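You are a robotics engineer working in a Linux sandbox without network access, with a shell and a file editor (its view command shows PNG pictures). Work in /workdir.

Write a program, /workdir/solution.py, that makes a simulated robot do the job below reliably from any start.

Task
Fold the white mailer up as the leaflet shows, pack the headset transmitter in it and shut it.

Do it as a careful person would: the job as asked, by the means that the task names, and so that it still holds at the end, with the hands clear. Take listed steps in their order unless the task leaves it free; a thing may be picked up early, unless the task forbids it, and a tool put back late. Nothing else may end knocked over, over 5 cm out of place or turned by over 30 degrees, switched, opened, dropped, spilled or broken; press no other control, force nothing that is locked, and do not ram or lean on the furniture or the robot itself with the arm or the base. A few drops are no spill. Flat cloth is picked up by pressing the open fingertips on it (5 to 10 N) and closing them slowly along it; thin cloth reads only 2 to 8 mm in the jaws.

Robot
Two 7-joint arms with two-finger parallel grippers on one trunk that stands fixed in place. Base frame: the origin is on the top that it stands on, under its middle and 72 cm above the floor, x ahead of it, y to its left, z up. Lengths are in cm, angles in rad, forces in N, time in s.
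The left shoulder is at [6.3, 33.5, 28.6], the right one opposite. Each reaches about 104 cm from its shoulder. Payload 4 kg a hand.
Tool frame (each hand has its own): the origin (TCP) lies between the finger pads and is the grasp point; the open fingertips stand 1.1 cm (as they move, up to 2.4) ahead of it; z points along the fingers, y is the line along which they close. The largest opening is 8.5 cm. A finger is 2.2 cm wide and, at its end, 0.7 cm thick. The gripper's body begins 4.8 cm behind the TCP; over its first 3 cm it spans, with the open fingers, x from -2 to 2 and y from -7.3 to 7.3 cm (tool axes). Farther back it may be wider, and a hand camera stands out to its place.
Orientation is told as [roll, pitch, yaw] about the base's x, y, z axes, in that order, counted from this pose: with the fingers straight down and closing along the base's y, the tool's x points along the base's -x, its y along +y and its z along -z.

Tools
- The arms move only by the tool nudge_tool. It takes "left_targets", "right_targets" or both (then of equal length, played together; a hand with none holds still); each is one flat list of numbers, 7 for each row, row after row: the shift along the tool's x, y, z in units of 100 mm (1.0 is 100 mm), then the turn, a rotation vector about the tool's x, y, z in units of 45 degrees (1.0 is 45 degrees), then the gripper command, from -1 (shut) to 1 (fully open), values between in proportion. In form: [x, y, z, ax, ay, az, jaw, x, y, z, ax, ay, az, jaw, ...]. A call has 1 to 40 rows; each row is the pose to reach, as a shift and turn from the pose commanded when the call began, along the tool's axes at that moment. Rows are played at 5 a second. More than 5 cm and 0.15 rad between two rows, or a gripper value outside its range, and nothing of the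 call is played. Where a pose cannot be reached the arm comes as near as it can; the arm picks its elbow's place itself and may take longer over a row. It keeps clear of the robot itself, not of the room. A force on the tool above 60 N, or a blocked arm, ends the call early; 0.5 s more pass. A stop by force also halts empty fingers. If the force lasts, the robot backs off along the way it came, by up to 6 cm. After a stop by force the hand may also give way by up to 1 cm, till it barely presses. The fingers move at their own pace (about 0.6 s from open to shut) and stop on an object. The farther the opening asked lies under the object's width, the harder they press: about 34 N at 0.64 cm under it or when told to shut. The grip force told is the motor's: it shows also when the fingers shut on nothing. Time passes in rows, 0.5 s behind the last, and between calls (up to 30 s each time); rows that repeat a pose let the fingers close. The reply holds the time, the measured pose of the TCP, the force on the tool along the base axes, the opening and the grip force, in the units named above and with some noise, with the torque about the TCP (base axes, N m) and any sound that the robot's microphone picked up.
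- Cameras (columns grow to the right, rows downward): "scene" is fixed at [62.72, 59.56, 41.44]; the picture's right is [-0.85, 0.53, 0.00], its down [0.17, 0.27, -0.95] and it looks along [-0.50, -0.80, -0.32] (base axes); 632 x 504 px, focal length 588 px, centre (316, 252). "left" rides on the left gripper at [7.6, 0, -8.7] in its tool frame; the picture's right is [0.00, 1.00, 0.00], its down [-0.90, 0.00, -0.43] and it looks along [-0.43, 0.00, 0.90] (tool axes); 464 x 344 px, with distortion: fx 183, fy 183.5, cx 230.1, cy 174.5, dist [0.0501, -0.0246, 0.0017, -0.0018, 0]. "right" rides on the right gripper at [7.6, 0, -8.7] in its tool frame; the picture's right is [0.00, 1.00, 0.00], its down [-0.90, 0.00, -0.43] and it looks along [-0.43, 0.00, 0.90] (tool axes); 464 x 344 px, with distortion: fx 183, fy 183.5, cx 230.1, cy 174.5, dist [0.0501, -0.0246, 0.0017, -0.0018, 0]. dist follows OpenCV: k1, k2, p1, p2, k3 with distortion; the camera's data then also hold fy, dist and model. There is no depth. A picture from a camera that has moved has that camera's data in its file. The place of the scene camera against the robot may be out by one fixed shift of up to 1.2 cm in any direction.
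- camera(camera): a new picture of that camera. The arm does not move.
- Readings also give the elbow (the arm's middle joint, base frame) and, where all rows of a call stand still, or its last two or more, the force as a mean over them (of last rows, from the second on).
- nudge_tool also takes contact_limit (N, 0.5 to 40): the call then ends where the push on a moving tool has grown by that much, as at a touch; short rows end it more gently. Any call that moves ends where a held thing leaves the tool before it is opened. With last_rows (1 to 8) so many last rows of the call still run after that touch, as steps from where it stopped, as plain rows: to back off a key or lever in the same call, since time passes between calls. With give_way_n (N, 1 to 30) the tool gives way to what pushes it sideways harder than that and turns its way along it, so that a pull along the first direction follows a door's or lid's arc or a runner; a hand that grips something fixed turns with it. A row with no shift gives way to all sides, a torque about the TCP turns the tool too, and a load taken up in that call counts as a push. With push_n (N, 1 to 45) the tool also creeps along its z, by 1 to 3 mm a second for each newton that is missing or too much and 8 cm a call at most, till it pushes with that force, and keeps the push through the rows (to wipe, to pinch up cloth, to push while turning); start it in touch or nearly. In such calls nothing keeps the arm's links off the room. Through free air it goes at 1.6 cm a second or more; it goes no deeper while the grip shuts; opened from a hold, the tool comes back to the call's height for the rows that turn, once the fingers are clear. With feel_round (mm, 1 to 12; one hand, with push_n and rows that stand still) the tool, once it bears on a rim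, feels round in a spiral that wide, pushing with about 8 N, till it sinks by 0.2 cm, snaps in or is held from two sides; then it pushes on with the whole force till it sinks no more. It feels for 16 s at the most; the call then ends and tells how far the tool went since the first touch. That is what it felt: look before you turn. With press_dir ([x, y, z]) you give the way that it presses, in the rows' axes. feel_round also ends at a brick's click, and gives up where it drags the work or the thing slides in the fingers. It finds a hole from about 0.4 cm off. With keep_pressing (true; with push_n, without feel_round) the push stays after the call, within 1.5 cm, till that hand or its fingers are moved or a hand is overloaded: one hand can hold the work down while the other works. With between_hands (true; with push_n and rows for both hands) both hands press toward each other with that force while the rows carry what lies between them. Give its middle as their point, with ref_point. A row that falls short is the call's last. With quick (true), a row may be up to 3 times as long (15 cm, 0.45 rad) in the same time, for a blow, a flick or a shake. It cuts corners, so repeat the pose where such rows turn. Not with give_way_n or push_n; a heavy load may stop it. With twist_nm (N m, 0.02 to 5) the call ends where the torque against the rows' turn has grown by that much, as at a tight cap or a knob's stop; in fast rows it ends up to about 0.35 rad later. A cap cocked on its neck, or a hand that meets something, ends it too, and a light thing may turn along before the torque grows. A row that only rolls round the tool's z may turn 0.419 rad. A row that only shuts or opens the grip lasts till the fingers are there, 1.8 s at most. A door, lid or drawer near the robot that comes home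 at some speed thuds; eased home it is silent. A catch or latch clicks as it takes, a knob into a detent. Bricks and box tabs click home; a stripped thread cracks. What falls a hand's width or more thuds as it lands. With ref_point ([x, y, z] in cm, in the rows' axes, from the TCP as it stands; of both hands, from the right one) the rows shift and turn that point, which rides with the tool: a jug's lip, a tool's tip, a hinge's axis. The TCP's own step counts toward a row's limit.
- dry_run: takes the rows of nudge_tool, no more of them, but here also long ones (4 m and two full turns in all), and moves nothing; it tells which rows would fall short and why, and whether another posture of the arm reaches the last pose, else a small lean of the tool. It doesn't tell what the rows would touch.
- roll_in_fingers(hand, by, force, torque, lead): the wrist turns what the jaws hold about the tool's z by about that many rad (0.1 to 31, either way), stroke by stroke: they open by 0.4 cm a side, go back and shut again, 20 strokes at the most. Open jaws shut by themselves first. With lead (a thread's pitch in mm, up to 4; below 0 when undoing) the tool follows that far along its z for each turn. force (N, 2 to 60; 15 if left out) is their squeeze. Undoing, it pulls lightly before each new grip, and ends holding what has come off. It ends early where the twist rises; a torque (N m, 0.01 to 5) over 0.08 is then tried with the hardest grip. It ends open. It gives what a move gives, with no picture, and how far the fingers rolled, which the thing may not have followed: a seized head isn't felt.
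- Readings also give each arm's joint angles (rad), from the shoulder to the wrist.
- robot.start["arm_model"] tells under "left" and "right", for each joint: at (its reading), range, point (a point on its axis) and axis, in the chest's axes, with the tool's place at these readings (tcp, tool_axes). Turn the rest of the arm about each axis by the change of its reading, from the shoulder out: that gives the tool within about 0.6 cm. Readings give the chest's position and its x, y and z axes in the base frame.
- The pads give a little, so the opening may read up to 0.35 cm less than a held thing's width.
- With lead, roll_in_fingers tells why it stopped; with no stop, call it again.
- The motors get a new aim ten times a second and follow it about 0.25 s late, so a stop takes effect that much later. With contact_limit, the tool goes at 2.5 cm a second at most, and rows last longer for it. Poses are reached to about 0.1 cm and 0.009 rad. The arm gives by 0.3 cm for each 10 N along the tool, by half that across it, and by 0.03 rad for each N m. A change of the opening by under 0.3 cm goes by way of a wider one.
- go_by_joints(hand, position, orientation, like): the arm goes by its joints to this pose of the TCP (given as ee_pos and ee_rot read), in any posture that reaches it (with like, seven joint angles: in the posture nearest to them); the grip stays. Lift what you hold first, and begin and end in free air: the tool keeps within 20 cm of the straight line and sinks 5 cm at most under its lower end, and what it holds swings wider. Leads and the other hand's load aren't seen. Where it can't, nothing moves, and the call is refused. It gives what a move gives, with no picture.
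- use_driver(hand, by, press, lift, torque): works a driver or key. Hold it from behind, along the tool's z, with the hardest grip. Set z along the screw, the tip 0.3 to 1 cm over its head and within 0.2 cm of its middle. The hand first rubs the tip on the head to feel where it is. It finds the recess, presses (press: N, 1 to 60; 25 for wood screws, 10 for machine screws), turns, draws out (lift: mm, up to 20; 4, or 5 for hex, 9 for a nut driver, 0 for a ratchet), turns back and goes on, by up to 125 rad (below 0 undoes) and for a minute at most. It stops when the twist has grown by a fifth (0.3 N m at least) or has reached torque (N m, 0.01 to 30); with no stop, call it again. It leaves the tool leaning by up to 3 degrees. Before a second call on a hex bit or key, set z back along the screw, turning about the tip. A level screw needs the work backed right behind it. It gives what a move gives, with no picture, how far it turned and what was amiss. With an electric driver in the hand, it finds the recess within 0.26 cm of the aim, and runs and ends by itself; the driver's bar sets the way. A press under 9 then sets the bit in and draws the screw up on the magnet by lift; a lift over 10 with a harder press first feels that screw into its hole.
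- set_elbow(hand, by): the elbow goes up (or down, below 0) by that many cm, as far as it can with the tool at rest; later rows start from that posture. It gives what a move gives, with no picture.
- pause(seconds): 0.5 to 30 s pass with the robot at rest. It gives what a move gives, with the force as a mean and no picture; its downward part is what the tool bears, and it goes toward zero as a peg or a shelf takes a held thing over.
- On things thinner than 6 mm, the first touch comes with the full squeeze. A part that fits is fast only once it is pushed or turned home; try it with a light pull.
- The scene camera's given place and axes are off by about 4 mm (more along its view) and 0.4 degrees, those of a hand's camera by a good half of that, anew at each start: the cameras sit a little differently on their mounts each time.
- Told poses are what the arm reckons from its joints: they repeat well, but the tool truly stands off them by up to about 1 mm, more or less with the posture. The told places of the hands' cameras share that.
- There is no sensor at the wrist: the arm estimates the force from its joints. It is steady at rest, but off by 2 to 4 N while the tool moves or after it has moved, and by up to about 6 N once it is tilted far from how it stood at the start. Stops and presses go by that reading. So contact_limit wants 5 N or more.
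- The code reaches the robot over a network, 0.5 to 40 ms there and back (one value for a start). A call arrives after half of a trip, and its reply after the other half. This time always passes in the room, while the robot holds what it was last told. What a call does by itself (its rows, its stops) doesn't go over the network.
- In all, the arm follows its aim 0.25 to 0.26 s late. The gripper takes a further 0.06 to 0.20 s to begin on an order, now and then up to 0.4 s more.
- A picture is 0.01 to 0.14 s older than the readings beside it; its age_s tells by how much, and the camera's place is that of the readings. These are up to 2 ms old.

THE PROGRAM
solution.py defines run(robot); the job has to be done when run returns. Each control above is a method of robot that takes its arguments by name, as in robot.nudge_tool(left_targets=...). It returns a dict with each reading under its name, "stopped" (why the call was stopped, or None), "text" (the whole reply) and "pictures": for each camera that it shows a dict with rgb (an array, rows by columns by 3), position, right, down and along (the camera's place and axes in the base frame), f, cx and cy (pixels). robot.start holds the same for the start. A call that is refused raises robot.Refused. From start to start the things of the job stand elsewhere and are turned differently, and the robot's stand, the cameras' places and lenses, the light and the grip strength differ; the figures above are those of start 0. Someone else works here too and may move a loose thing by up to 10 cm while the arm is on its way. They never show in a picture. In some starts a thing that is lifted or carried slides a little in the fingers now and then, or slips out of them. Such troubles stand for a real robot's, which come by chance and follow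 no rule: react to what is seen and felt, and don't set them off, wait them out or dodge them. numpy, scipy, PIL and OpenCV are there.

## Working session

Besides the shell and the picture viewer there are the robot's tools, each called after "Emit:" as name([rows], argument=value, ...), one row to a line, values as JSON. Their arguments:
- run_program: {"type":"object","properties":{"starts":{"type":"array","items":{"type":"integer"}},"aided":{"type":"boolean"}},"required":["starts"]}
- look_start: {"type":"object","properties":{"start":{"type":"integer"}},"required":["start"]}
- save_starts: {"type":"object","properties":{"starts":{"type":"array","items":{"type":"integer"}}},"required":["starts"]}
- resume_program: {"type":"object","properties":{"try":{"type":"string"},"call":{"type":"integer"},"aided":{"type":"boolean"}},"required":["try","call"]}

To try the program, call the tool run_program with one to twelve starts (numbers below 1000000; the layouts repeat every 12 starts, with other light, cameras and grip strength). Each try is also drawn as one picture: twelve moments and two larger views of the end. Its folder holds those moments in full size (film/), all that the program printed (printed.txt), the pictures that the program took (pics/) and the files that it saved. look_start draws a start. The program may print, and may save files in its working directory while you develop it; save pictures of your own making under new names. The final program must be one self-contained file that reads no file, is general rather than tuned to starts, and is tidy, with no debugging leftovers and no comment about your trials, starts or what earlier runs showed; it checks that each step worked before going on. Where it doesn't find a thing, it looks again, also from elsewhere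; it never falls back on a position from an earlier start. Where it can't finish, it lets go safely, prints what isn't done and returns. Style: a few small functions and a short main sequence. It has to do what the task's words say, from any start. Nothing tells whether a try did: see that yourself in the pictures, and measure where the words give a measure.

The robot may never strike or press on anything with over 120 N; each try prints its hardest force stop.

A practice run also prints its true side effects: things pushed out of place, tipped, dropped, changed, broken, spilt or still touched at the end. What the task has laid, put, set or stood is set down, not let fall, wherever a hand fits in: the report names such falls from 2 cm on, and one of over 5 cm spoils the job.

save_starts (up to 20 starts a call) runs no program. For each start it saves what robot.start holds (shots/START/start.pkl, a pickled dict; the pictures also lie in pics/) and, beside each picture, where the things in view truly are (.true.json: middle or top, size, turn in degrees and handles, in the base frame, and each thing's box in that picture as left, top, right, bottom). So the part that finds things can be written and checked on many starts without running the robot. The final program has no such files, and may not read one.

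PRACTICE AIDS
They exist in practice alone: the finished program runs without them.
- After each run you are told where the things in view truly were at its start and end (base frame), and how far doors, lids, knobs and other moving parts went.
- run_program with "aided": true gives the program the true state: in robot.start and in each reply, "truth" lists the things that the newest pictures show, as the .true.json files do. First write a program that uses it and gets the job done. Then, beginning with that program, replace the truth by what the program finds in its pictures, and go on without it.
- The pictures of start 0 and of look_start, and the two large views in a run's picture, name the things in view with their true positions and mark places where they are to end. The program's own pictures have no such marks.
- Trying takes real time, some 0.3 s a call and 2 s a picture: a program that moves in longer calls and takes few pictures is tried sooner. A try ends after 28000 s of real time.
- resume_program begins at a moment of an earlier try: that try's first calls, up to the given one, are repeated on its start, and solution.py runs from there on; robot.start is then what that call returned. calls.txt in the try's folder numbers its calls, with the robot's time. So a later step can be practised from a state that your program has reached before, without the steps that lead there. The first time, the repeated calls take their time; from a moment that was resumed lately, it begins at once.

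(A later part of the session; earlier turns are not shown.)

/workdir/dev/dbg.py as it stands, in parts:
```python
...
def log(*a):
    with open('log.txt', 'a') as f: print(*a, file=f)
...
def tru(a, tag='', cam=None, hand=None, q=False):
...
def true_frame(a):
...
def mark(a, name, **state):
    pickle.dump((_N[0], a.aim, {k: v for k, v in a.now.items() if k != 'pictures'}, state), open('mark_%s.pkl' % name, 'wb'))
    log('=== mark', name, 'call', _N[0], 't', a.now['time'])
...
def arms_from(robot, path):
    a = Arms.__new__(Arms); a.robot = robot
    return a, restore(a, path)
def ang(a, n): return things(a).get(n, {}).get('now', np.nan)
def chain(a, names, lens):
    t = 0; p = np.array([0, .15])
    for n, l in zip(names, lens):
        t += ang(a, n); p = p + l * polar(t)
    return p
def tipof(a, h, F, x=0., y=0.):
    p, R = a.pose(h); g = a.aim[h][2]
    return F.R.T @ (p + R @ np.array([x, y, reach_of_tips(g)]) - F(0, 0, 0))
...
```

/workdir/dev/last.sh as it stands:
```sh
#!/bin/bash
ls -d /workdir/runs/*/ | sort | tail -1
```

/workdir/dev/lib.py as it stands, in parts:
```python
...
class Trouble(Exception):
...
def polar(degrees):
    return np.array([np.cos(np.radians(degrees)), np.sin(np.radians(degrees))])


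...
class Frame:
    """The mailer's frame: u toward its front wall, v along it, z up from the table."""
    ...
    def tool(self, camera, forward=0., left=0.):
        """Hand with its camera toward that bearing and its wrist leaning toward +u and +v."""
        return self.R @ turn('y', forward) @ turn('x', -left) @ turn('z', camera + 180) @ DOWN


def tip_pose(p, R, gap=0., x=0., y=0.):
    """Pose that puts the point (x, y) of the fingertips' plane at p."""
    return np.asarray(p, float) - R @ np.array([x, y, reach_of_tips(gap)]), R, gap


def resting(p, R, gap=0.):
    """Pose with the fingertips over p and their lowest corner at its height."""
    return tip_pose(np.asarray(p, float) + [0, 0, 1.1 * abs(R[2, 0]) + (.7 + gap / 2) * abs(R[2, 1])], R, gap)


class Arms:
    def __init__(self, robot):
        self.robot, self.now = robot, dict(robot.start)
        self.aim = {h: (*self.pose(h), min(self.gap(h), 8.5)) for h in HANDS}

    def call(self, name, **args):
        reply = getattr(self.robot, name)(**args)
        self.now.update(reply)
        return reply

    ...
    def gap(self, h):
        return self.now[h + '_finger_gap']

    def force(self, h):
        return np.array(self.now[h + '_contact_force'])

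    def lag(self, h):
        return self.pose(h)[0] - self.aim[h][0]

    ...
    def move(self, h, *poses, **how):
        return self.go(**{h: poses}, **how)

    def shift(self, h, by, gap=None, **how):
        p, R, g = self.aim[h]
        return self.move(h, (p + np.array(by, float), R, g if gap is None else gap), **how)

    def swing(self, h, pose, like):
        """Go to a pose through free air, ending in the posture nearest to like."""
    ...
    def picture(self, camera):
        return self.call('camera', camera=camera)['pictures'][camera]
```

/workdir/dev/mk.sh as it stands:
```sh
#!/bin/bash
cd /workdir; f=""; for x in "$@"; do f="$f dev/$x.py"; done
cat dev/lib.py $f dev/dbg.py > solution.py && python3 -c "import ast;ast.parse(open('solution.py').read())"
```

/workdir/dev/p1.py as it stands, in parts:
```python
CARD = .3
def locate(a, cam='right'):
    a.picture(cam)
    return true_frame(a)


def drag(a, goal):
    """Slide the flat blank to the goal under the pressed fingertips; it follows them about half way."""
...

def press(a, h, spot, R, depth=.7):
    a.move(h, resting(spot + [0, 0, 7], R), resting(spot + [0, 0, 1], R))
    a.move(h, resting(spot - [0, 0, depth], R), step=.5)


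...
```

```bash
cd /workdir; cat > dev/x2.py <<'EOF'

def feel_edge(a, h, at, r):
    """Slide a fingertip over the table up to a flap's edge; at(r, z) places it. Returns the edge's r and the table's z."""
    along = at(1, 0)[0] - at(0, 0)[0]
    a.move(h, at(r + .9, 3), at(r + .9, .6))
    a.move(h, at(r + .9, -.25), step=.4, still=1)
    z = -.25 + a.lag(h)[2]
    for s in np.arange(r - .1, r - 1.5, -.25):
        a.move(h, at(s, z - .05), step=.4, still=1)
        log('   feel', s, a.lag(h))
        if a.lag(h) @ along > .17:
            return s + a.lag(h) @ along, z
    raise Trouble('no edge felt')

def run(robot):
    a, _ = arms_from(robot, '/workdir/runs/014_start0/mark_over.pkl')
    box = true_frame(a)
    def at(r, z, lean=0., v=3.5):
        return tip_pose(box(-5.25 - r, v, z), box.tool(180, -lean), x=-1.1)
    def rep(tag):
        F = true_frame(a)
        e = chain(a, ('back wall', 'lid', 'tuck flap'), (5.05, 10, 4.75)); t = tipof(a, 'right', F, -1.1)
        log(tag, 'edge u %.2f z %.2f tip %.2f %.2f  up %.2f' % (-5.25 - e[0], e[1], t[0], t[2], e[1] - t[2]), 'lag', a.lag('right'), 'ang', [ang(a, n) for n in ('back wall', 'lid', 'tuck flap', 'left back ear', 'right back ear')], 'F', a.force('right').round())
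    r, z = feel_edge(a, 'right', at, 19.8); log('edge', r, z)
    for t in (3, 8, 15, 22, 30, 38):
        a.move('right', *[at(*((r - .25 - .0005 * s * s) * polar(s)), max(0, s - 15)) for s in (t - 2, t)], step=.6 if t < 10 else 1.2); rep('arc %d' % t)
    a.picture('scene')
    for rr, zz, lean in ((12, 10, 32), (9, 7.5, 40), (6, 5, 40), (4, 3.5, 40), (2, 3.3, 40)):
        a.move('right', at(rr, zz, lean), step=1.); rep('in %.1f' % rr)
    a.picture('scene')
    def on(angle, r=3.9):
        u, z = r * polar(angle) + .15 * polar(angle - 90)
        return at(u, .15 + z, 40 - max(0, angle - 90) * .3)
    for angles in ((75, 90), (105, 120), (130, 138), (146,)):
        a.move('right', *map(on, angles), step=1.); rep('on %d' % angles[-1])
    a.picture('scene')
    a.call('pause', seconds=12); rep('held')
    a.move('right', on(110), on(85), at(6, 4, 35), at(9, 8, 25), step=1.5); rep('released')
    tru(a, 'released', 'scene', 'right', True)
    mark(a, 'back')
EOF
dev/mk.sh p1 x2
```

```text
(no output)
```

Emit:
resume_program(try="014_start0", call=28, aided=true)

```text
start 0: the program ran to its end; ended at 93 s after 25 calls; force stops 0; side effects: mailer is still touched; picture: runs/015_start0/film.png
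truly, at the start (base frame, cm): white mailer middle [21.2, -1.5, 0.2], turned 98.0 degrees; headset transmitter middle [23.2, -35.9, 1.2], turned 133.0 degrees; white mailer inside top [20.9, -1.5, 0.3], turned 98.0 degrees; white mailer left front ear middle [30.3, -10.6, 0.2], turned to -0.0 degrees (shut 90.0, open 0.0); white mailer front wall middle [28.9, -0.4, 0.2], turned to 0.0 degrees (shut 90.0, open 0.0); white mailer left inner wall middle [23.6, -17.9, 0.2], turned to 0.0 degrees (shut 90.0, open 0.0); white mailer right front ear middle [27.4, 9.8, 0.2], turned to -0.0 degrees (shut 90.0, open 0.0); white mailer left wall top middle [23.2, -15.1, 0.2], turned to 0.0 degrees (shut 90.0, open 0.0)
truly, at the end (base frame, cm): white mailer middle [27.0, 10.3, 0.2], turned 91.0 degrees; headset transmitter middle [23.2, -35.9, 1.2], turned 133.0 degrees; white mailer inside top [26.6, 10.3, 0.3], turned 91.0 degrees; white mailer front wall middle [34.7, 10.5, 0.2], turned to 0.2 degrees (shut 90.0, open 0.0); white mailer lid middle [11.5, 10.0, 0.2], turned to -0.0 degrees (shut 90.0, open 0.0); white mailer back wall middle [19.1, 10.2, 0.2], turned to 0.0 degrees (shut 90.0, open 0.0); white mailer right lid wing middle [11.2, 19.1, 0.2], turned to 0.2 degrees (shut 90.0, open 0.0); white mailer left outer wall middle [27.2, -0.6, 0.2], turned to 0.0 degrees (shut 90.0, open 0.0); white mailer right outer wall middle [26.7, 21.2, 0.2], turned to 0.2 degrees (shut 90.0, open 0.0); white mailer left front ear middle [34.8, 0.2, 0.2], turned to 0.0 degrees (shut 90.0, open 0.0); white mailer right front ear middle [34.4, 20.8, 0.2], turned to 0.4 degrees (shut 90.0, open 0.0); white mailer tuck flap middle [4.3, 9.9, 0.2], turned to 0.7 degrees (shut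 90.0, open 0.0); white mailer left wall top middle [27.2, -3.4, 0.2], turned to -0.0 degrees (shut 90.0, open 0.0); white mailer right wall top middle [26.7, 24.1, 0.2], turned to -0.0 degrees (shut 90.0, open 0.0); white mailer right back ear middle [19.1, 20.5, 0.2], turned to 0.3 degrees (shut 90.0, open 0.0); white mailer left back ear middle [19.5, -0.1, 0.2], turned to 0.0 degrees (shut 90.0, open 0.0)
truly, parts that move: white mailer left front ear turns from 90 (shut) to 0 (open) degrees: -0 at the start, -0 to -0 on the way, 0 at the end; white mailer front wall turns from 90 (shut) to 0 (open) degrees: 0 at the start, 0 to 0.2 on the way, 0.2 at the end; white mailer left inner wall turns from 90 (shut) to 0 (open) degrees: 0 at the start, 0 to 0 on the way, -0 at the end; white mailer right front ear turns from 90 (shut) to 0 (open) degrees: -0 at the start, -0 to 0.4 on the way, 0.4 at the end; white mailer left wall top turns from 90 (shut) to 0 (open) degrees: 0 at the start, 0 to 0 on the way, -0 at the end; white mailer back wall turns from 90 (shut) to 0 (open) degrees: 0 at the start, 0 to 4.3 on the way, 0 at the end; white mailer right outer wall turns from 90 (shut) to 0 (open) degrees: 0.3 at the start, 0.2 to 0.3 on the way, 0.2 at the end; white mailer left outer wall turns from 90 (shut) to 0 (open) degrees: 0 at the start, 0 to 0 on the way, 0 at the end
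```

```bash
cd /workdir; cat $(dev/last.sh)log.txt
```

```text
   feel 19.7 [-0.11  0.01  0.05]
   feel 19.45 [-0.35  0.01  0.06]
edge 19.79626320463547 -0.041678075529940184
arc 3 edge u -25.02 z 1.21 tip -25.00 1.02  up 0.19 lag [-0.22 -0.    0.01] ang [1.8, 1.7, -0.0, 0.0, 0.3] F [-4.  0. -0.]
arc 8 edge u -24.85 z 2.84 tip -24.87 2.64  up 0.19 lag [-0.26 -0.02 -0.07] ang [4.3, 4.6, 0.3, 0.0, 0.3] F [-5. -2.  0.]
arc 15 edge u -25.05 z 0.18 tip -24.02 5.02  up -4.84 lag [ 0.03  0.03 -0.01] ang [0.0, -0.1, 0.7, 0.0, 0.3] F [-2. -1. -1.]
arc 22 edge u -25.05 z 0.18 tip -23.16 7.23  up -7.05 lag [ 0.01  0.03 -0.  ] ang [0.0, -0.1, 0.7, 0.0, 0.3] F [-1. -1.  1.]
arc 30 edge u -25.05 z 0.18 tip -21.80 9.59  up -9.41 lag [ 0.02 -0.02  0.05] ang [0.0, -0.1, 0.7, 0.0, 0.3] F [-1. -1. -0.]
arc 38 edge u -25.05 z 0.18 tip -20.13 11.59  up -11.41 lag [-0.02  0.    0.01] ang [0.0, -0.1, 0.7, 0.0, 0.3] F [-2. -0.  0.]
in 12.0 edge u -25.05 z 0.18 tip -17.25 9.99  up -9.81 lag [ 0.02 -0.02 -0.  ] ang [0.0, -0.1, 0.7, 0.0, 0.3] F [-3. -2. -0.]
in 9.0 edge u -25.05 z 0.18 tip -14.29 7.52  up -7.33 lag [-0.02 -0.    0.02] ang [0.0, -0.1, 0.7, 0.0, 0.3] F [-2. -1.  2.]
in 6.0 edge u -25.05 z 0.18 tip -11.22 4.98  up -4.79 lag [ 0.05 -0.02 -0.02] ang [0.0, -0.1, 0.7, nan, 0.3] F [-2. -2.  0.]
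in 4.0 edge u -25.05 z 0.18 tip -9.25 3.48  up -3.29 lag [ 0.02 -0.01 -0.02] ang [0.0, -0.1, 0.7, nan, 0.3] F [-2. -1.  1.]
in 2.0 edge u -25.05 z 0.18 tip -7.22 3.35  up -3.16 lag [0.05 0.04 0.05] ang [0.0, -0.1, 0.7, nan, 0.3] F [-2. -2.  1.]
on 90 edge u nan z nan tip -5.41 4.07  up nan lag [0.01 0.   0.02] ang [0.0, -0.1, nan, 0.0, 0.3] F [-2. -1.  2.]
on 120 edge u nan z nan tip -3.46 3.60  up nan lag [-0.01  0.03 -0.  ] ang [0.0, -0.1, nan, 0.0, 0.3] F [-1.  1. -0.]
on 138 edge u nan z nan tip -2.49 2.93  up nan lag [-0.03  0.01  0.05] ang [0.0, -0.1, nan, 0.0, 0.3] F [-2.  0. -0.]
on 146 edge u nan z nan tip -2.09 2.46  up nan lag [0.04 0.02 0.01] ang [0.0, -0.1, nan, 0.0, 0.3] F [-2. -2. -1.]
held edge u nan z nan tip -2.14 2.44  up nan lag [-0.01  0.   -0.01] ang [0.0, -0.0, nan, 0.0, 0.3] F [-1. -1.  0.]
released edge u -25.05 z 0.21 tip -14.20 8.03  up -7.82 lag [0.06 0.02 0.02] ang [0.0, -0.0, 0.7, 0.0, 0.3] F [-1. -1.  0.]
[53] released r lag[0.06 0.02 0.02] F[-1. -1.  0.] q[ 1.46  0.73 -0.45  1.73  0.87  1.05  0.77] gap 0.0 | M=[27.0,10.3,0.2]/91.0/0 T=[23.2,-35.9,1.2]/133.0 TF=1
=== mark back call 53 t 93.2
```

```bash
cd /workdir
python3 - <<'EOF'
s=open('/workdir/dev/p1.py').read()
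s=s[:s.index('def press(')]+'''def press(a, h, spot, R, gap=8.5, depth=.9):
    a.move(h, resting(spot + [0, 0, 8], R, gap), resting(spot + [0, 0, 1], R, gap))
    a.move(h, resting(spot - [0, 0, depth], R, gap), step=.5)


def behind(angle, r):
    """Point of a flap's outer face, r from its hinge, as (outward, up)."""
    return r * polar(angle) + .15 * polar(angle - 90) + [0, .15]


def crease_back(a, box):
    """Hold the back wall down and swing the base up, which leaves the back wall standing half open."""
    R = box.tool(180, -38)
    a.swing('right', resting(box(-9, 0, 12), R, 8.5), [1.4, .73, -.3, 1.73, .8, 1., .9])
    press(a, 'right', box(-9, 0, CARD), R)
    tru(a, 'holder', 'right', 'right', True)
    R = box.tool(0, 40)
    def at(angle):
        u, z = 10.5 * polar(angle) + behind(angle * 1.28, 3.9)
        return tip_pose(box(u - 5.25, 5, z), R, x=-1.1)
    a.swing('left', tip_pose(box(13, 7, 10), R), [.4, .8, 0, 1.5, 0, 1.3, -.25])
    a.move('left', tip_pose(box(12, 5, 2), R, x=-1.1), tip_pose(box(11, 5, -2), R, x=-1.1), tip_pose(box(9, 5, -2), R, x=-1.1))
    tru(a, 'under', 'scene', 'left', True)
    for t in (0, 20, 40, 60, 80, 95, 105):
        a.move('left', at(t - 10 if t else -4), at(t), step=1.2)
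        tru(a, 'base %d' % t, 'scene' if t in (40, 105) else None, 'left')
    a.call('pause', seconds=4)
    a.move('left', *map(at, (90, 75, 60, 45, 32)), step=2.)
    a.shift('left', (8, 4, 0))
    tru(a, 'released', 'scene', 'left')
    a.move('right', resting(box(-9, 0, 3), box.tool(180, -38), 8.5), resting(box(-8, -1, 9), box.tool(180, -20), 8.5))
    tru(a, 'let go', 'scene', 'right')


def front_wall(a, box):
    press(a, 'right', box(-3, -2, CARD), box.tool(180, -5))
    tru(a, 'holder', 'scene', 'right', True)
    box = locate(a)
    def at(angle):
        u, z = behind(angle, 3.9)
        return tip_pose(box(5.25 + u, 5.5, z), box.tool(0, 40 - max(angle, 0) / 14), x=-1.1)
    R = box.tool(0, 40)
    a.move('left', tip_pose(box(13, 5.5, 3), R, x=-1.1), tip_pose(box(11, 5.5, -2), R, x=-1.1), at(-32))
    tru(a, 'under', 'scene', 'left', True)
    for angles in ((-15, 0), (20, 40), (60, 80), (100, 120), (130, 138), (146,)):
        a.move('left', *map(at, angles), step=1.)
        tru(a, 'front %d' % angles[-1], None, 'left')
    a.picture('scene')
    a.call('pause', seconds=12)
    a.move('left', at(110), at(85), at(60), tip_pose(box(11, 8, 9), R), step=1.5)
    tru(a, 'released', 'scene', 'left')
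    a.shift('right', (0, 0, 3))
    a.shift('right', (0, 0, 18), gap=0.)


def back_wall(a, box):
    press(a, 'left', box(-1, 16.4, CARD), box.tool(0, 15, 20), 0., 1.1)
    tru(a, 'holder', 'scene', 'left', True)
    box = locate(a)
    def at(angle, r, lean):
        u, z = behind(angle, r)
        return tip_pose(box(-5.25 - u, 4.5, z), box.tool(180, -lean), x=-1.1)
    a.move('right', at(65, 24, 10), at(45, 23.5, 15), at(42, 18, 20))
    tru(a, 'behind', 'scene', 'right', True)
    for way in ((52, 18, 22), (64, 18, 26), (74, 13, 34), (84, 9, 40), (88, 3.9, 40), (110, 3.9, 35), (130, 3.9, 30), (138, 3.9, 28), (146, 3.9, 26)):
        a.move('right', at(*way), step=1.2)
        tru(a, 'back %s' % (way,), 'scene' if way[1] == 9 else None, 'right')
    a.picture('scene')
    a.call('pause', seconds=12)
    a.move('right', at(110, 3.9, 35), at(80, 3.9, 40), at(72, 9, 40), at(68, 15, 30), at(70, 24, 15), step=1.5)
    tru(a, 'released', 'scene', 'right', True)
'''
open('/workdir/dev/p1.py','w').write(s)
EOF
cat > dev/x1.py <<'EOF'

def run(robot):
    a = Arms(robot)
    a.swing('left', (np.array([42, 30, 25.]), Frame(0, 0, 0).tool(0), 0.), [.17,.14,.03,1.87,0,1.14,-.14])
    a.swing('right', (np.array([24, 0, 20.]), Frame(0, 0, 0).tool(0), 8.5), [1.46,.21,.05,2.04,.44,.89,-1.69])
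    box = drag(a, Frame(29.2, 10.5, 0))
    mark(a, 'dragged')
    crease_back(a, box)
    mark(a, 'creased')
    front_wall(a, box)
    mark(a, 'front')
    box = locate(a)
    back_wall(a, box)
    mark(a, 'back')
EOF
dev/mk.sh p1 x1
```

```text
(no output)
```

Emit:
run_program(starts=[0], aided=true)

```text
start 0: the program ran to its end; ended at 132 s after 80 calls; force stops 0; side effects: mailer right inner is still touched; picture: runs/016_start0/film.png
truly, at the start (base frame, cm): white mailer middle [21.2, -1.5, 0.2], turned 98.0 degrees; headset transmitter middle [23.2, -35.9, 1.2], turned 133.0 degrees; white mailer inside top [20.9, -1.5, 0.3], turned 98.0 degrees; white mailer left front ear middle [30.3, -10.6, 0.2], turned to -0.0 degrees (shut 90.0, open 0.0); white mailer front wall middle [28.9, -0.4, 0.2], turned to 0.0 degrees (shut 90.0, open 0.0); white mailer left inner wall middle [23.6, -17.9, 0.2], turned to 0.0 degrees (shut 90.0, open 0.0); white mailer right front ear middle [27.4, 9.8, 0.2], turned to -0.0 degrees (shut 90.0, open 0.0); white mailer left wall top middle [23.2, -15.1, 0.2], turned to 0.0 degrees (shut 90.0, open 0.0)
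truly, at the end (base frame, cm): white mailer middle [29.2, 10.6, 0.2], turned 92.0 degrees; headset transmitter middle [23.2, -35.9, 1.2], turned 133.0 degrees; white mailer inside top [28.8, 10.5, 0.3], turned 92.0 degrees; white mailer right inner wall middle [28.6, 27.2, 0.1], turned to 0.7 degrees (shut 90.0, open 0.0); white mailer right wall top middle [28.7, 24.3, 0.1], turned to -0.6 degrees (shut 90.0, open 0.0); white mailer right outer wall middle [28.8, 21.5, 0.2], turned to -0.0 degrees (shut 90.0, open 0.0); white mailer right back ear middle [23.2, 20.6, 2.5], turned to -0.7 degrees (shut 90.0, open 0.0); white mailer right front ear middle [34.4, 21.0, 2.5], turned to -0.7 degrees (shut 90.0, open 0.0); white mailer tuck flap middle [21.4, 10.3, 17.4], turned to -0.0 degrees (shut 90.0, open 0.0); white mailer right lid wing middle [22.1, 19.3, 10.3], turned to 0.4 degrees (shut 90.0, open 0.0); white mailer lid middle [22.4, 10.3, 10.2], turned to 0.2 degrees (shut 90.0, open 0.0); white mailer back wall middle [23.6, 10.4, 2.7], turned to 81.5 degrees (shut 90.0, open 0.0); cap electrode middle [16.8, 41.8, 1.8], turned 90.0 degrees; white mailer front wall middle [34.8, 10.8, 2.6], turned to 82.1 degrees (shut 90.0, open 0.0); white mailer left lid wing middle [22.8, 1.3, 10.3], turned to 0.6 degrees (shut 90.0, open 0.0); cap electrode middle [16.8, 46.2, 1.8], turned 90.0 degrees
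truly, parts that move: white mailer left front ear turns from 90 (shut) to 0 (open) degrees: -0 at the start, -7.5 to -0 on the way, -0.7 at the end; white mailer front wall turns from 90 (shut) to 0 (open) degrees: 0 at the start, 0 to 138.2 on the way, 82.1 at the end; white mailer left inner wall turns from 90 (shut) to 0 (open) degrees: 0 at the start, 0 to 0 on the way, -0 at the end; white mailer right front ear turns from 90 (shut) to 0 (open) degrees: -0 at the start, -7.5 to 0.4 on the way, -0.7 at the end; white mailer left wall top turns from 90 (shut) to 0 (open) degrees: 0 at the start, 0 to 0 on the way, -0 at the end; white mailer right inner wall turns from 90 (shut) to 0 (open) degrees: 0 at the start, 0 to 0.7 on the way, 0.7 at the end; white mailer right wall top turns from 90 (shut) to 0 (open) degrees: 0 at the start, -0.6 to 0 on the way, -0.6 at the end; white mailer right outer wall turns from 90 (shut) to 0 (open) degrees: -0 at the start, -0.2 to 0.7 on the way, -0 at the end
```

```bash
cd /workdir; cat $(dev/last.sh)log.txt
```

```text
drag 0 [ 7.98 11.96  0.  ] -8.04088475139542
drag 1 [3.3  5.34 0.  ] -6.283493121591591
drag 2 [-0.76 -1.    0.  ] -4.6449343832507175
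drag 3 [0.26 0.1  0.  ] -0.6441155814029049
=== mark dragged call 19 t 33.9
[23] holder r lag[0.03 0.05 0.78] F[-3. -6. 18.] q[ 1.61  0.89 -0.14  1.9   1.15  0.88  0.46] gap 8.56 | M=[28.9,10.4,0.2]/91.0/0 T=[23.2,-35.9,1.2]/133.0
[26] under l lag[ 0.02  0.01 -0.01] F[-0. -0.  0.] q[ 0.19  1.12 -0.22  1.37 -0.03  1.32 -0.35] gap 0.0 | 
[27] base 0 l lag[ 0.04 -0.04 -0.01] F[-0. -0. -0.] | BW=4 FW=1 M=[28.9,10.4,0.6]/91.0/4
[28] base 20 l lag[ 0.03 -0.03  0.04] F[ 1.  1. -1.] | BW=12 FW=3 M=[28.5,10.4,2.7]/91.0/20 lid=9
[30] base 40 l lag[-0.02  0.03  0.07] F[ 1.  1. -1.] | BW=27 FW=5 LLW=1 M=[27.6,10.4,4.6]/91.0/39 lid=13
[31] base 60 l lag[-0.01 -0.01 -0.01] F[ 0.  1. -2.] | BW=49 M=[26.1,10.4,5.8]/91.0/61 lid=12
[32] base 80 l lag[-0.03 -0.01  0.02] F[ 1.  0. -0.] | BW=76 FW=4 M=[24.1,10.4,6.1]/91.0/85 lid=8
[33] base 95 l lag[0.01 0.   0.01] F[2. 0. 0.] | BW=96 M=[22.6,10.3,5.7]/91.0/101 lid=5
[35] base 105 l lag[ 0.01 -0.01  0.  ] F[3. 0. 1.] | BW=109 M=[21.7,10.3,5.3]/91.0/112 lid=3
[39] released l lag[0.03 0.05 0.03] F[-1. -1.  1.] | BW=59 FW=1 M=[26.4,10.4,4.7]/91.0/59 lid=1
[41] let go r lag[ 0.01 -0.01  0.01] F[-3. -2.  1.] | BW=58
=== mark creased call 41 t 68.2
[44] holder r lag[-0.02  0.07  0.8 ] F[-1. -6. 17.] q[ 0.89  0.81 -0.44  1.84  0.72  0.63  1.35] gap 8.56 | BW=49 M=[29.1,10.5,0.2]/91.0/0 lid=0
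[47] under l lag[ 0.04 -0.02 -0.03] F[ 2. -1.  0.] q[ 0.18  1.11 -0.21  1.4  -0.04  1.31 -0.34] gap 0.0 | FW=2
[48] front 0 l lag[0.03 0.01 0.04] F[-1.  1. -2.] | FW=4 LOW=1 M=[29.1,10.5,0.5]/91.0/4
[49] front 40 l lag[ 0.21  0.04 -0.05] F[ 5.  2. -3.] | FW=24 LOW=2 M=[29.1,10.5,0.7]/91.0/7 ROW=1
[50] front 80 l lag[0.33 0.11 0.09] F[ 6.  3. -1.] | FW=63 M=[29.0,10.6,0.6]/92.0/5
[51] front 120 l lag[0.25 0.09 0.1 ] F[5. 1. 0.] | FW=114 M=[29.0,10.6,0.4]/92.0/3
[52] front 138 l lag[0.16 0.04 0.14] F[ 4. -1.  0.] | FW=133 LOW=0 M=[29.0,10.6,0.2]/92.0/0 ROW=0
[53] front 146 l lag[0.32 0.03 0.37] F[5. 1. 7.] | FW=137 LFE=-4 RFE=-4
[57] released l lag[-0.    0.01  0.03] F[-1.  0. -1.] | FW=82 LFE=-1 RFE=-1
=== mark front call 59 t 98.1
[63] holder l lag[-0.05 -0.02  0.83] F[-1. -0. 25.] q[-0.45  0.69 -0.34  2.35 -0.25  0.44  0.32] gap 0.0 | M=[29.0,10.5,0.2]/92.0/0
[66] behind r lag[-0.01 -0.02 -0.  ] F[-1. -1.  2.] q[ 1.41  0.67 -0.54  1.66  0.76  1.13  0.89] gap 0.0 | M=[29.0,10.6,0.2]/92.0/0
[67] back (52, 18, 22) r lag[-0.01 -0.02  0.03] F[-3. -0. -0.] | BW=54
[68] back (64, 18, 26) r lag[ 0.01 -0.05  0.02] F[-2. -2. -1.] | BW=64 lid=1
[69] back (74, 13, 34) r lag[-0.03  0.01  0.03] F[-2. -2.  0.] | BW=73 lid=2
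[71] back (84, 9, 40) r lag[-0.08  0.02  0.02] F[-2. -3.  1.] | BW=83 RIW=1
[72] back (88, 3.9, 40) r lag[-0.05 -0.04 -0.06] F[-4. -4. -1.] | BW=87 lid=0
[73] back (110, 3.9, 35) r lag[-0.16  0.02 -0.04] F[-5. -3.  1.] | BW=107 M=[29.1,10.5,0.2]/92.0/0
[74] back (130, 3.9, 30) r lag[-0.2   0.04  0.05] F[-5. -1.  1.] | BW=126 RWT=-1
[75] back (138, 3.9, 28) r lag[-0.17  0.05  0.06] F[-7. -3.  1.] | BW=134
[76] back (146, 3.9, 26) r lag[-0.34  0.04  0.36] F[-8. -5.  7.] | BW=137 LBE=-2 M=[29.1,10.6,0.2]/92.0/0 RBE=-2
[80] released r lag[ 0.02 -0.07 -0.05] F[-1. -0. -1.] q[ 1.18  0.53 -0.63  1.5   0.58  1.29  1.24] gap 0.0 | BW=82 M=[29.2,10.6,0.2]/92.0/0 RBE=-1
=== mark back call 80 t 132.3
```

```bash
cd /workdir; python3 - <<'EOF'
s=open('dev/lib.py').read()
old=s[s.index('def resting'):s.index('class Arms')]
s=s.replace(old,'''def resting(p, R, gap=0.):
    """Pose that puts the lowest edge or corner of the fingertips at p."""
    x, y = -np.sign(R[2, :2].round(3))
    return tip_pose(p, R, gap, 1.1 * x, (.7 + gap / 2) * y)


''')
open('dev/lib.py','w').write(s)
s=open('dev/p1.py').read()
s=s.replace("press(a, 'right', box(-9, 0, CARD), R)","press(a, 'right', box(-9.2, 0, CARD), R)").replace("box(-3, -2, CARD), box.tool(180, -5)","box(-2.5, -2, CARD), box.tool(180, -5)")
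open('dev/p1.py','w').write(s)
EOF
cat > dev/p2.py <<'EOF'


HAND_OF = {1: 'left', -1: 'right'}


def fold_ear(a, box, side, end):
    """Sweep a fingertip round the ear's crease, far past square, so that it springs back to about square."""
    h = HAND_OF[side]
    R = box.tool(0, 8, 15 * side) if end > 0 else box.tool(0, 35, 28 * side)
    def at(angle, z=2.):
        out, inward = 3.3 * polar(angle) + 1.15 * polar(angle - 90)
        return tip_pose(box(end * (5.5 - inward), side * (8 + out), z), R)
    if end > 0:
        a.move(h, tip_pose(box(9, side * 12, 10), R), tip_pose(box(8.5, side * 11.3, 2), R))
    else:
        a.move(h, tip_pose(box(-3, side * 18, 9), R), tip_pose(box(-9, side * 17, 2), R), tip_pose(box(-9.3, side * 11.8, 1.5), R))
    tru(a, 'at ear', 'scene', h, True)
    for angles in ((0, 20), (40, 60), (80, 100), (120, 135), (150,)):
        a.move(h, *map(at, angles), step=1.2)
        tru(a, 'ear %d' % angles[-1], None, h)
    a.picture('scene')
    a.move(h, at(130), at(110), at(95, 4), at(85, 8), step=1.5)
    tru(a, 'released', 'scene', h)


def raise_side(a, box, side):
    """Lift the side wall from below by its overhanging front edge, which leaves it half raised."""
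    h, R = HAND_OF[side], box.tool(0, 45)
    def at(angle):
        v, z = behind(angle, 4.)
        return tip_pose(box(3.9, side * (9.4 + v), z - 1.4), R, x=-1.1)
    a.move(h, tip_pose(box(7, side * 13.4, 8), R, x=-1.1), tip_pose(box(6.5, side * 13.4, -2), R, x=-1.1), at(-10))
    tru(a, 'under', 'scene', h, True)
    for angles in ((0, 15), (30, 45), (60, 75), (88,)):
        a.move(h, *map(at, angles), step=1.)
        tru(a, 'side %d' % angles[-1], None, h)
    a.picture('scene')
    a.call('pause', seconds=3)
    a.move(h, at(70), at(50), at(35), step=1.5)
    a.shift(h, (4, 0, 2))
    tru(a, 'released', 'scene', h)


def roll_side(a, box, side):
    """Push the inner wall over with the inner finger, then pinch it to the outer wall."""
    h = HAND_OF[side]
    def at(v, z, gap=6., lean=0.):
        return tip_pose(box(0, side * v, z), box.tool(0, 12, lean * side), gap, y=-side * gap / 2)
    p, R, g = at(19.5, 7.5, 6, 15)
    a.move(h, (p + box.R @ [8, 0, 1], R, g), (p, R, g))
    tru(a, 'outside', 'scene', h, True)
    for way in ((15.5, 7.7, 6, 15), (12.8, 8.8, 6, 12), (9, 9, 6, 6), (6.2, 8), (4.6, 6.3), (4.3, 4.3), (5.1, 2.9, 4.2), (6.3, 2.1, 2.5), (7.1, 1.9, 1.5), (7.95, 1.7, 0)):
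        a.move(h, at(*way), step=.8)
        tru(a, 'roll %s' % (way,), 'scene' if way[0] in (9, 4.3, 7.95) else None, h)
    log('gap', a.gap(h))
EOF
cat > dev/x2.py <<'EOF'

def run(robot):
    a, _ = arms_from(robot, '/workdir/runs/016_start0/mark_back.pkl')
    a.shift('left', (0, 0, 3)); 
    box = true_frame(a)
    press(a, 'left', box(0, 3.5, CARD), box.tool(0, 15, 40), 0., 1.1)
    tru(a, 'holder', 'scene', 'left', True)
    a.shift('right', (0, -20, 3))
    a.swing('right', tip_pose(box(-3, -18, 14), box.tool(0, 35, -28)), [.3, .3, .3, 2, 0, 1, -1.])
    box = locate(a)
    fold_ear(a, box, -1, -1)
    fold_ear(a, box, -1, 1)
    mark(a, 'ears')
    box = locate(a)
    raise_side(a, box, -1)
    mark(a, 'raised')
    roll_side(a, box, -1)
    mark(a, 'rolled')
EOF
dev/mk.sh p1 p2 x2
```

```text
(no output)
```

Emit:
resume_program(try="016_start0", call=80, aided=true)

```text
start 0: the program ran to its end; ended at 194 s after 54 calls; force stops 0; side effects: mailer is still touched; mailer left inner is still touched; picture: runs/017_start0/film.png
truly, at the start (base frame, cm): white mailer middle [21.2, -1.5, 0.2], turned 98.0 degrees; headset transmitter middle [23.2, -35.9, 1.2], turned 133.0 degrees; white mailer inside top [20.9, -1.5, 0.3], turned 98.0 degrees; white mailer left front ear middle [30.3, -10.6, 0.2], turned to -0.0 degrees (shut 90.0, open 0.0); white mailer front wall middle [28.9, -0.4, 0.2], turned to 0.0 degrees (shut 90.0, open 0.0); white mailer left inner wall middle [23.6, -17.9, 0.2], turned to 0.0 degrees (shut 90.0, open 0.0); white mailer right front ear middle [27.4, 9.8, 0.2], turned to -0.0 degrees (shut 90.0, open 0.0); white mailer left wall top middle [23.2, -15.1, 0.2], turned to 0.0 degrees (shut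 90.0, open 0.0)
truly, at the end (base frame, cm): white mailer middle [29.5, 9.6, 0.2], turned 94.0 degrees; headset transmitter middle [23.2, -35.9, 1.2], turned 133.0 degrees; white mailer inside top [29.1, 9.6, 0.3], turned 94.0 degrees; white mailer left inner wall middle [30.0, 3.0, 3.8], turned to 110.1 degrees (shut 90.0, open 0.0); white mailer left wall top middle [30.1, 1.4, 5.5], turned to 35.8 degrees (shut 90.0, open 0.0); white mailer left outer wall middle [30.1, 1.3, 2.7], turned to 89.1 degrees (shut 90.0, open 0.0); white mailer left front ear middle [33.9, 1.9, 3.1], turned to 89.0 degrees (shut 90.0, open 0.0); white mailer left back ear middle [26.3, 1.3, 3.2], turned to 89.0 degrees (shut 90.0, open 0.0); white mailer right outer wall middle [28.6, 20.5, 0.2], turned to 0.6 degrees (shut 90.0, open 0.0); white mailer back wall middle [23.4, 9.1, 2.6], turned to 71.5 degrees (shut 90.0, open 0.0); white mailer right back ear middle [22.7, 19.4, 2.4], turned to -0.7 degrees (shut 90.0, open 0.0); white mailer front wall middle [35.5, 10.1, 2.5], turned to 72.3 degrees (shut 90.0, open 0.0); white mailer right front ear middle [34.7, 20.3, 2.4], turned to -0.6 degrees (shut 90.0, open 0.0); white mailer right wall top middle [28.4, 23.4, 0.2], turned to -0.5 degrees (shut 90.0, open 0.0); white mailer left lid wing middle [21.7, -0.1, 9.9], turned to 0.5 degrees (shut 90.0, open 0.0); white mailer right lid wing middle [20.3, 17.9, 9.9], turned to -0.1 degrees (shut 90.0, open 0.0)
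truly, parts that move: white mailer left front ear turns from 90 (shut) to 0 (open) degrees: -0 at the start, -7.5 to 140.8 on the way, 89 at the end; white mailer front wall turns from 90 (shut) to 0 (open) degrees: 0 at the start, 0 to 138.2 on the way, 72.3 at the end; white mailer left inner wall turns from 90 (shut) to 0 (open) degrees: 0 at the start, 0 to 110.1 on the way, 110.1 at the end; white mailer right front ear turns from 90 (shut) to 0 (open) degrees: -0 at the start, -7.5 to 0.4 on the way, -0.6 at the end; white mailer left wall top turns from 90 (shut) to 0 (open) degrees: 0 at the start, 0 to 58.9 on the way, 35.8 at the end; white mailer right inner wall turns from 90 (shut) to 0 (open) degrees: 0 at the start, 0 to 0.7 on the way, 0.5 at the end; white mailer right wall top turns from 90 (shut) to 0 (open) degrees: 0 at the start, -0.6 to 0 on the way, -0.5 at the end; white mailer right outer wall turns from 90 (shut) to 0 (open) degrees: -0 at the start, -0.2 to 0.7 on the way, 0.6 at the end
```

```bash
cd /workdir; cat $(dev/last.sh)log.txt
```

```text
[84] holder l lag[-0.07  0.02  0.73] F[ 1.  2. 20.] q[-0.6   1.03 -0.72  2.39 -0.56  0.17  0.53] gap 0.0 | BW=81 FW=82 LBE=-1 LFE=-1 LLW=1 M=[29.2,10.6,0.2]/92.0/0 RBE=-1 RFE=-1 RWT=-1 T=[23.2,-35.9,1.2]/133.0
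[89] at ear r lag[-0.05  0.01 -0.04] F[-2. -2. -2.] q[ 0.1   0.94 -0.53  2.15 -0.59  0.52 -0.04] gap 0.0 | LLW=0
[90] ear 20 r lag[0.02 0.01 0.07] F[-3. -1. -0.] | BW=95 LBE=26
[91] ear 60 r lag[-0.17 -0.1   0.12] F[-6. -6.  1.] | BW=94 LBE=48 LWT=1 M=[29.6,10.7,0.2]/95.0/0
[92] ear 100 r lag[ 0.04  0.   -0.01] F[-2. -2. -1.] | BW=92 LBE=94
[93] ear 135 r lag[-0.01  0.04  0.06] F[ 0. -2. -2.] | BW=79 LBE=138
[94] ear 150 r lag[ 0.04 -0.03  0.01] F[-0. -2. -2.] | BW=74 LBE=150
[97] released r lag[-0.03 -0.04  0.  ] F[-1. -0. -3.] | BW=73 LBE=76
[99] at ear r lag[0.04 0.05 0.03] F[ 0. -1. -1.] q[ 0.4   0.73 -0.26  1.86 -0.24  0.56 -0.37] gap 0.0 | 
[100] ear 20 r lag[ 0.03 -0.01  0.03] F[ 1. -0. -2.] | FW=88 LFE=31
[101] ear 60 r lag[0.02 0.   0.  ] F[ 1. -2. -2.] | LFE=62 M=[29.5,10.7,0.2]/95.0/0
[102] ear 100 r lag[ 0.04 -0.02  0.03] F[ 0. -2. -0.] | FW=87 LFE=94
[103] ear 135 r lag[-0.04 -0.04 -0.01] F[-1. -2. -1.] | FW=83 LFE=127
[104] ear 150 r lag[-0.   -0.02  0.03] F[-1. -2. -0.] | FW=80 LFE=141
[107] released r lag[ 0.01 -0.02 -0.03] F[-2. -1. -1.] | FW=78 LFE=70
=== mark ears call 107 t 165.3
[110] under r lag[ 0.06 -0.03  0.02] F[ 0. -1. -0.] q[ 0.45  1.25 -0.24  1.1  -0.13  1.5  -0.46] gap 0.0 | 
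[111] side 15 r lag[ 0.   -0.05 -0.01] F[ 0. -0. -2.] | LOW=12 M=[29.5,10.6,0.2]/95.0/0
[112] side 45 r lag[ 0.11 -0.08 -0.03] F[ 2. -3. -1.] | LOW=38
[113] side 75 r lag[ 0.09 -0.05  0.07] F[ 0. -5.  1.] | FW=74 LBE=84 LFE=84 LOW=75
[114] side 88 r lag[ 0.06 -0.05  0.09] F[ 0. -3.  0.] | LBE=90 LFE=90 LOW=90
[119] released r lag[ 0.   -0.04  0.01] F[-1.  0. -1.] | LFE=72 LOW=48
=== mark raised call 119 t 179.0
[121] outside r lag[-0.   -0.05  0.02] F[-0. -1. -1.] q[ 0.27  0.54 -0.35  2.04 -0.25  0.67 -0.32] gap 6.04 | LBE=76
[122] roll (15.5, 7.7, 6, 15) r lag[ 0.    0.06 -0.06] F[-0. -1. -1.] | 
[123] roll (12.8, 8.8, 6, 12) r lag[ 0.   -0.04 -0.03] F[-1. -2. -1.] | FW=73 LBE=79 LFE=79 LIW=2 LOW=63 LWT=2
[125] roll (9, 9, 6, 6) r lag[-0.03 -0.08  0.03] F[-0. -0. -1.] | LBE=87 LFE=87 LIW=3 LOW=84 LWT=3
[126] roll (6.2, 8) r lag[ 0.04 -0.07  0.11] F[-2. -3.  4.] | BW=72 LBE=107 LFE=108 LIW=12 LOW=95 LWT=16
[127] roll (4.6, 6.3) r lag[ 0.08 -0.2   0.3 ] F[-2. -8.  9.] | BW=73 LBE=110 LFE=110 LIW=13 LOW=96 LWT=53
[129] roll (4.3, 4.3) r lag[0.33 0.02 1.83] F[ -4. -15.  37.] | LBE=112 LFE=112 LIW=22 LWT=59 M=[29.5,10.6,0.1]/95.0/0
[130] roll (5.1, 2.9, 4.2) r lag[-0.02  0.27  0.38] F[-1.  1.  6.] | BW=72 FW=72 LBE=103 LFE=103 LIW=84 LOW=94 LWT=46 M=[29.5,10.6,0.2]/95.0/0
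[131] roll (6.3, 2.1, 2.5) r lag[-0.12  0.56  0.36] F[-2.  8.  5.] | BW=71 LBE=89 LFE=89 LIW=94 LOW=88 LWT=44
[132] roll (7.1, 1.9, 1.5) r lag[-0.14  1.08  0.56] F[-3. 14.  9.] | LIW=98 LWT=43 M=[29.5,10.4,0.2]/95.0/0
[134] roll (7.95, 1.7, 0) r lag[-0.19  1.5   0.86] F[-4. 22. 10.] | BW=72 LIW=110 LOW=89 LWT=36 M=[29.5,9.6,0.2]/94.0/0 ROW=1 RWT=0
gap 1.52
=== mark rolled call 134 t 194.2
```

```bash
cd /workdir
cat > dev/x3.py <<'EOF'

def run(robot):
    a, _ = arms_from(robot, '/workdir/runs/016_start0/mark_back.pkl')
    box = true_frame(a)
    def at(angle, r, lean):
        u, z = behind(angle, r)
        return tip_pose(box(-5.25 - u, 4.5, z), box.tool(180, -lean), x=-1.1)
    a.move('right', at(68, 15, 30), at(72, 9, 40), at(76, 3.9, 40), step=2)
    def rep(tag): log(tag, [ang(a, n) for n in ('back wall', 'right back ear', 'front wall')], a.lag('right'), a.force('right').round(), a.now['time'])
    def push(top, hold):
        a.move('right', at(100, 3.9, 36), at(120, 3.9, 32), at(138, 3.9, 28), at(top, 3.9, 26), step=1.2); rep('push %d' % top)
        for t in hold:
            a.call('pause', seconds=t)
        if hold: rep('held %s' % (hold,))
        a.move('right', at(130, 3.9, 30), at(110, 3.9, 35), at(90, 3.9, 38), at(72, 3.9, 40), step=1.5, still=2); rep('  released')
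    push(146, (30, 30))
    push(156, ())
    push(168, ())
    push(168, (12,))
    a.move('right', at(72, 9, 40), at(68, 15, 30), at(70, 24, 15), step=2)
    a.shift('right', (0, -20, 3))
    R = box.tool(0, 0)
    a.swing('right', tip_pose(box(1, -5, 12), R), [.7, .5, -.2, 2, 0, .7, -.6])
    tru(a, '', 'scene'); box = true_frame(a)
    def inside(t):
        u, z = 4 * polar(t) + .15 * polar(t + 90)
        return tip_pose(box(5.25 + u, -4, z + .15), R, x=1.1)
    a.move('right', inside(110))
    for t in (78, 74, 70, 64, 56):
        a.move('right', inside(t), step=.6, still=1); rep('out %d' % t)
        a.move('right', inside(95), step=.6, still=2); rep('  released')
    a.call('pause', seconds=10); rep('later')
    R = box.tool(0, 25)
    def outside(t):
        u, z = behind(t, 3.9)
        return tip_pose(box(5.25 + u, -4, z), R, x=-1.1)
    a.shift('right', (0, 0, 5)); a.move('right', tip_pose(box(10, -4, 9), R), outside(55))
    for t, hold in ((94, 0), (94, 15), (110, 0)):
        a.move('right', outside(75), outside(t), step=.8, still=1); rep('in %d' % t)
        if hold: a.call('pause', seconds=hold)
        a.move('right', outside(60), step=.8, still=2); rep('  released')
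EOF
dev/mk.sh p1 p2 x3
```

```text
(no output)
```

Emit:
resume_program(try="016_start0", call=80, aided=true)

```text
start 0: the program ran to its end; ended at 293 s after 37 calls; force stops 0; side effects: mailer lid is still touched; mailer right inner is still touched; picture: runs/018_start0/film.png
truly, at the start (base frame, cm): white mailer middle [21.2, -1.5, 0.2], turned 98.0 degrees; headset transmitter middle [23.2, -35.9, 1.2], turned 133.0 degrees; white mailer inside top [20.9, -1.5, 0.3], turned 98.0 degrees; white mailer left front ear middle [30.3, -10.6, 0.2], turned to -0.0 degrees (shut 90.0, open 0.0); white mailer front wall middle [28.9, -0.4, 0.2], turned to 0.0 degrees (shut 90.0, open 0.0); white mailer left inner wall middle [23.6, -17.9, 0.2], turned to 0.0 degrees (shut 90.0, open 0.0); white mailer right front ear middle [27.4, 9.8, 0.2], turned to -0.0 degrees (shut 90.0, open 0.0); white mailer left wall top middle [23.2, -15.1, 0.2], turned to 0.0 degrees (shut 90.0, open 0.0)
truly, at the end (base frame, cm): white mailer middle [37.1, 12.6, 0.0], turned 119.0 degrees; headset transmitter middle [23.2, -35.9, 1.2], turned 133.0 degrees; white mailer inside top [36.7, 12.4, 0.2], turned 119.0 degrees; white mailer right inner wall middle [28.9, 27.1, 0.1], turned to 4.1 degrees (shut 90.0, open 0.0); white mailer right wall top middle [30.3, 24.6, 0.2], turned to 1.9 degrees (shut 90.0, open 0.0); white mailer left lid wing middle [44.8, 6.2, 4.6], turned to -0.0 degrees (shut 90.0, open 0.0); white mailer left back ear middle [38.6, 2.0, 1.5], turned to -32.8 degrees (shut 90.0, open 0.0); white mailer lid middle [40.3, 14.0, 5.2], turned to 1.7 degrees (shut 90.0, open 0.0); white mailer right outer wall middle [31.7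, 22.1, 0.5], turned to -10.6 degrees (shut 90.0, open 0.0); white mailer back wall middle [34.4, 11.0, 1.4], turned to 148.3 degrees (shut 90.0, open 0.0); white mailer left outer wall middle [42.4, 3.1, -0.8], turned to 0.4 degrees (shut 90.0, open 0.0); white mailer right back ear middle [29.0, 19.2, 3.2], turned to -32.8 degrees (shut 90.0, open 0.0); white mailer left front ear middle [47.6, 6.6, 1.4], turned to -0.6 degrees (shut 90.0, open 0.0); white mailer front wall middle [42.6, 15.5, 2.3], turned to 66.0 degrees (shut 90.0, open 0.0); white mailer right front ear middle [37.6, 24.4, 3.1], turned to -0.6 degrees (shut 90.0, open 0.0); white mailer right lid wing middle [36.0, 21.9, 6.0], turned to -0.0 degrees (shut 90.0, open 0.0)
truly, parts that move: white mailer left front ear turns from 90 (shut) to 0 (open) degrees: -0 at the start, -0.6 to -0 on the way, -0.6 at the end; white mailer front wall turns from 90 (shut) to 0 (open) degrees: 0 at the start, 0 to 82.1 on the way, 66 at the end; white mailer left inner wall turns from 90 (shut) to 0 (open) degrees: 0 at the start, 0 to 0 on the way, 0 at the end; white mailer right front ear turns from 90 (shut) to 0 (open) degrees: -0 at the start, -0.7 to -0 on the way, -0.6 at the end; white mailer left wall top turns from 90 (shut) to 0 (open) degrees: 0 at the start, 0 to 0 on the way, 0 at the end; white mailer right inner wall turns from 90 (shut) to 0 (open) degrees: 0.7 at the start, 0.5 to 4.1 on the way, 4.1 at the end; white mailer right wall top turns from 90 (shut) to 0 (open) degrees: -0.6 at the start, -1 to 1.9 on the way, 1.9 at the end; white mailer right outer wall turns from 90 (shut) to 0 (open) degrees: -0 at the start, -10.6 to -0 on the way, -10.6 at the end
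```

```bash
cd /workdir; cat $(dev/last.sh)log.txt
```

```text
push 146 [138.3, -3.1, 82.1] [-0.28  0.01  0.38] [-9. -6.  8.] 137.2
held (30, 30) [140.3, -9.1, 82.0] [-0.08  0.03  0.27] [-5. -5.  6.] 198.3
  released [82.6, -0.4, 82.0] [-0.03 -0.03  0.03] [-0. -1.  1.] 200.0
push 156 [139.8, -4.2, 82.0] [-0.5   0.03  0.78] [-11.  -8.  15.] 202.0
  released [82.6, -0.8, 82.0] [0.01 0.   0.  ] [-1. -2. -0.] 203.9
push 168 [141.6, -6.6, 82.0] [-0.47  0.09  1.43] [-11. -11.  25.] 206.0
  released [82.8, -0.5, 82.0] [ 0.03  0.   -0.07] [ 1. -1.  2.] 208.0
push 168 [141.2, -6.0, 82.0] [-0.62  0.09  1.31] [-14. -12.  28.] 210.1
held (12,) [154.0, -50.9, 82.0] [-0.13  0.11  0.7 ] [-6. -6. 15.] 222.6
  released [92.1, -25.3, 82.0] [-0.   -0.02  0.01] [ 0. -2.  1.] 224.5
[96]   | BW=118 FW=82 LBE=-25 LFE=-1 M=[29.8,10.7,0.2]/94.0/0 RBE=-25 RFE=-1 RIW=1 RWT=-1 T=[23.2,-35.9,1.2]/133.0 lid=2
out 78 [150.1, -36.4, 80.8] [-0.31  0.17  0.46] [-7. -3. 11.] 239.8
  released [149.9, -38.5, 80.8] [0.1  0.07 0.16] [2. 0. 4.] 241.2
out 74 [150.9, -40.8, 80.5] [-0.28  0.23  0.22] [-5. -0.  7.] 242.5
  released [148.8, -38.6, 80.4] [ 0.05 -0.01  0.11] [-0. -1.  2.] 244.0
out 70 [150.6, -39.8, 80.2] [-0.26  0.11  0.22] [-6. -1.  5.] 245.4
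  released [147.6, -36.4, 80.2] [ 0.02 -0.06  0.07] [-0. -2.  2.] 246.9
out 64 [150.4, -38.7, 80.0] [-0.27  0.17  0.25] [-6. -0.  6.] 248.4
  released [145.7, -32.2, 80.0] [-0.03  0.    0.04] [-0. -2.  2.] 250.2
out 56 [150.2, -36.7, 79.7] [-0.21  0.26  0.34] [-7.  1.  7.] 251.9
  released [141.6, -25.9, 79.6] [-0.02  0.01  0.04] [ 0. -1.  0.] 253.8
later [141.6, -25.9, 79.6] [-0.02  0.01  0.03] [ 0. -0.  1.] 264.3
in 94 [150.4, -37.0, 78.6] [0.26 0.12 0.81] [ 4. -2. 14.] 268.7
  released [153.9, -48.1, 54.0] [-0.37  0.27  0.46] [-4.  1. 11.] 270.2
in 94 [153.1, -50.4, 66.0] [0.   0.01 0.11] [1. 0. 2.] 271.8
  released [154.9, -53.3, 65.8] [-0.34  0.31  0.34] [-5.  2.  7.] 288.8
in 110 [144.5, -30.5, 66.0] [-0.05  0.01  0.06] [-0. -1.  2.] 290.6
  released [148.3, -32.8, 66.0] [-0.13  0.04  0.08] [-4. -0.  3.] 292.5
```

```bash
cd /workdir; cat > dev/x3.py <<'EOF'

def run(robot):
    a, _ = arms_from(robot, '/workdir/runs/016_start0/mark_back.pkl')
    box = true_frame(a)
    def rep(tag): log(tag, [ang(a, n) for n in ('back wall', 'front wall')], a.lag('right'), a.force('right').round(), a.now['time'])
    a.shift('right', (0, -24, 3))
    R = box.tool(0, 12)
    a.swing('right', tip_pose(box(3, -22, 14), R), [.3, .5, -.2, 2, 0, .7, -.6])
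    a.move('right', tip_pose(box(3, -4, 9), R))
    tru(a, '', 'scene'); box = true_frame(a)
    def inside(t):
        u, z = 4.3 * polar(t) + .15 * polar(t + 90)
        return tip_pose(box(5.25 + u - .1, -4, z + .15), R, x=1.1)
    a.move('right', inside(105)); rep('start')
    for t, hold in ((78, 0), (74, 0), (74, 8), (70, 0), (64, 0), (56, 0)):
        a.move('right', inside(t), step=.6, still=1); rep('out %d' % t)
        if hold: a.call('pause', seconds=hold)
        a.move('right', inside(97), step=.6, still=2); rep('  released')
    a.call('pause', seconds=10); rep('later')
    R = box.tool(0, 25)
    def outside(t):
        u, z = behind(t, 3.9)
        return tip_pose(box(5.25 + u, -4, z), R, x=-1.1)
    a.shift('right', (0, 0, 5)); a.move('right', tip_pose(box(10, -4, 9), R), outside(55))
    for t, hold in ((94, 0), (94, 15), (110, 0), (125, 0), (140, 0)):
        a.move('right', outside(75), outside(min(t, 105)), outside(t), step=.8, still=1); rep('in %d' % t)
        if hold: a.call('pause', seconds=hold)
        a.move('right', outside(min(t, 100)), outside(60), step=.8, still=2); rep('  released')
EOF
dev/mk.sh p1 p2 x3
```

```text
(no output)
```

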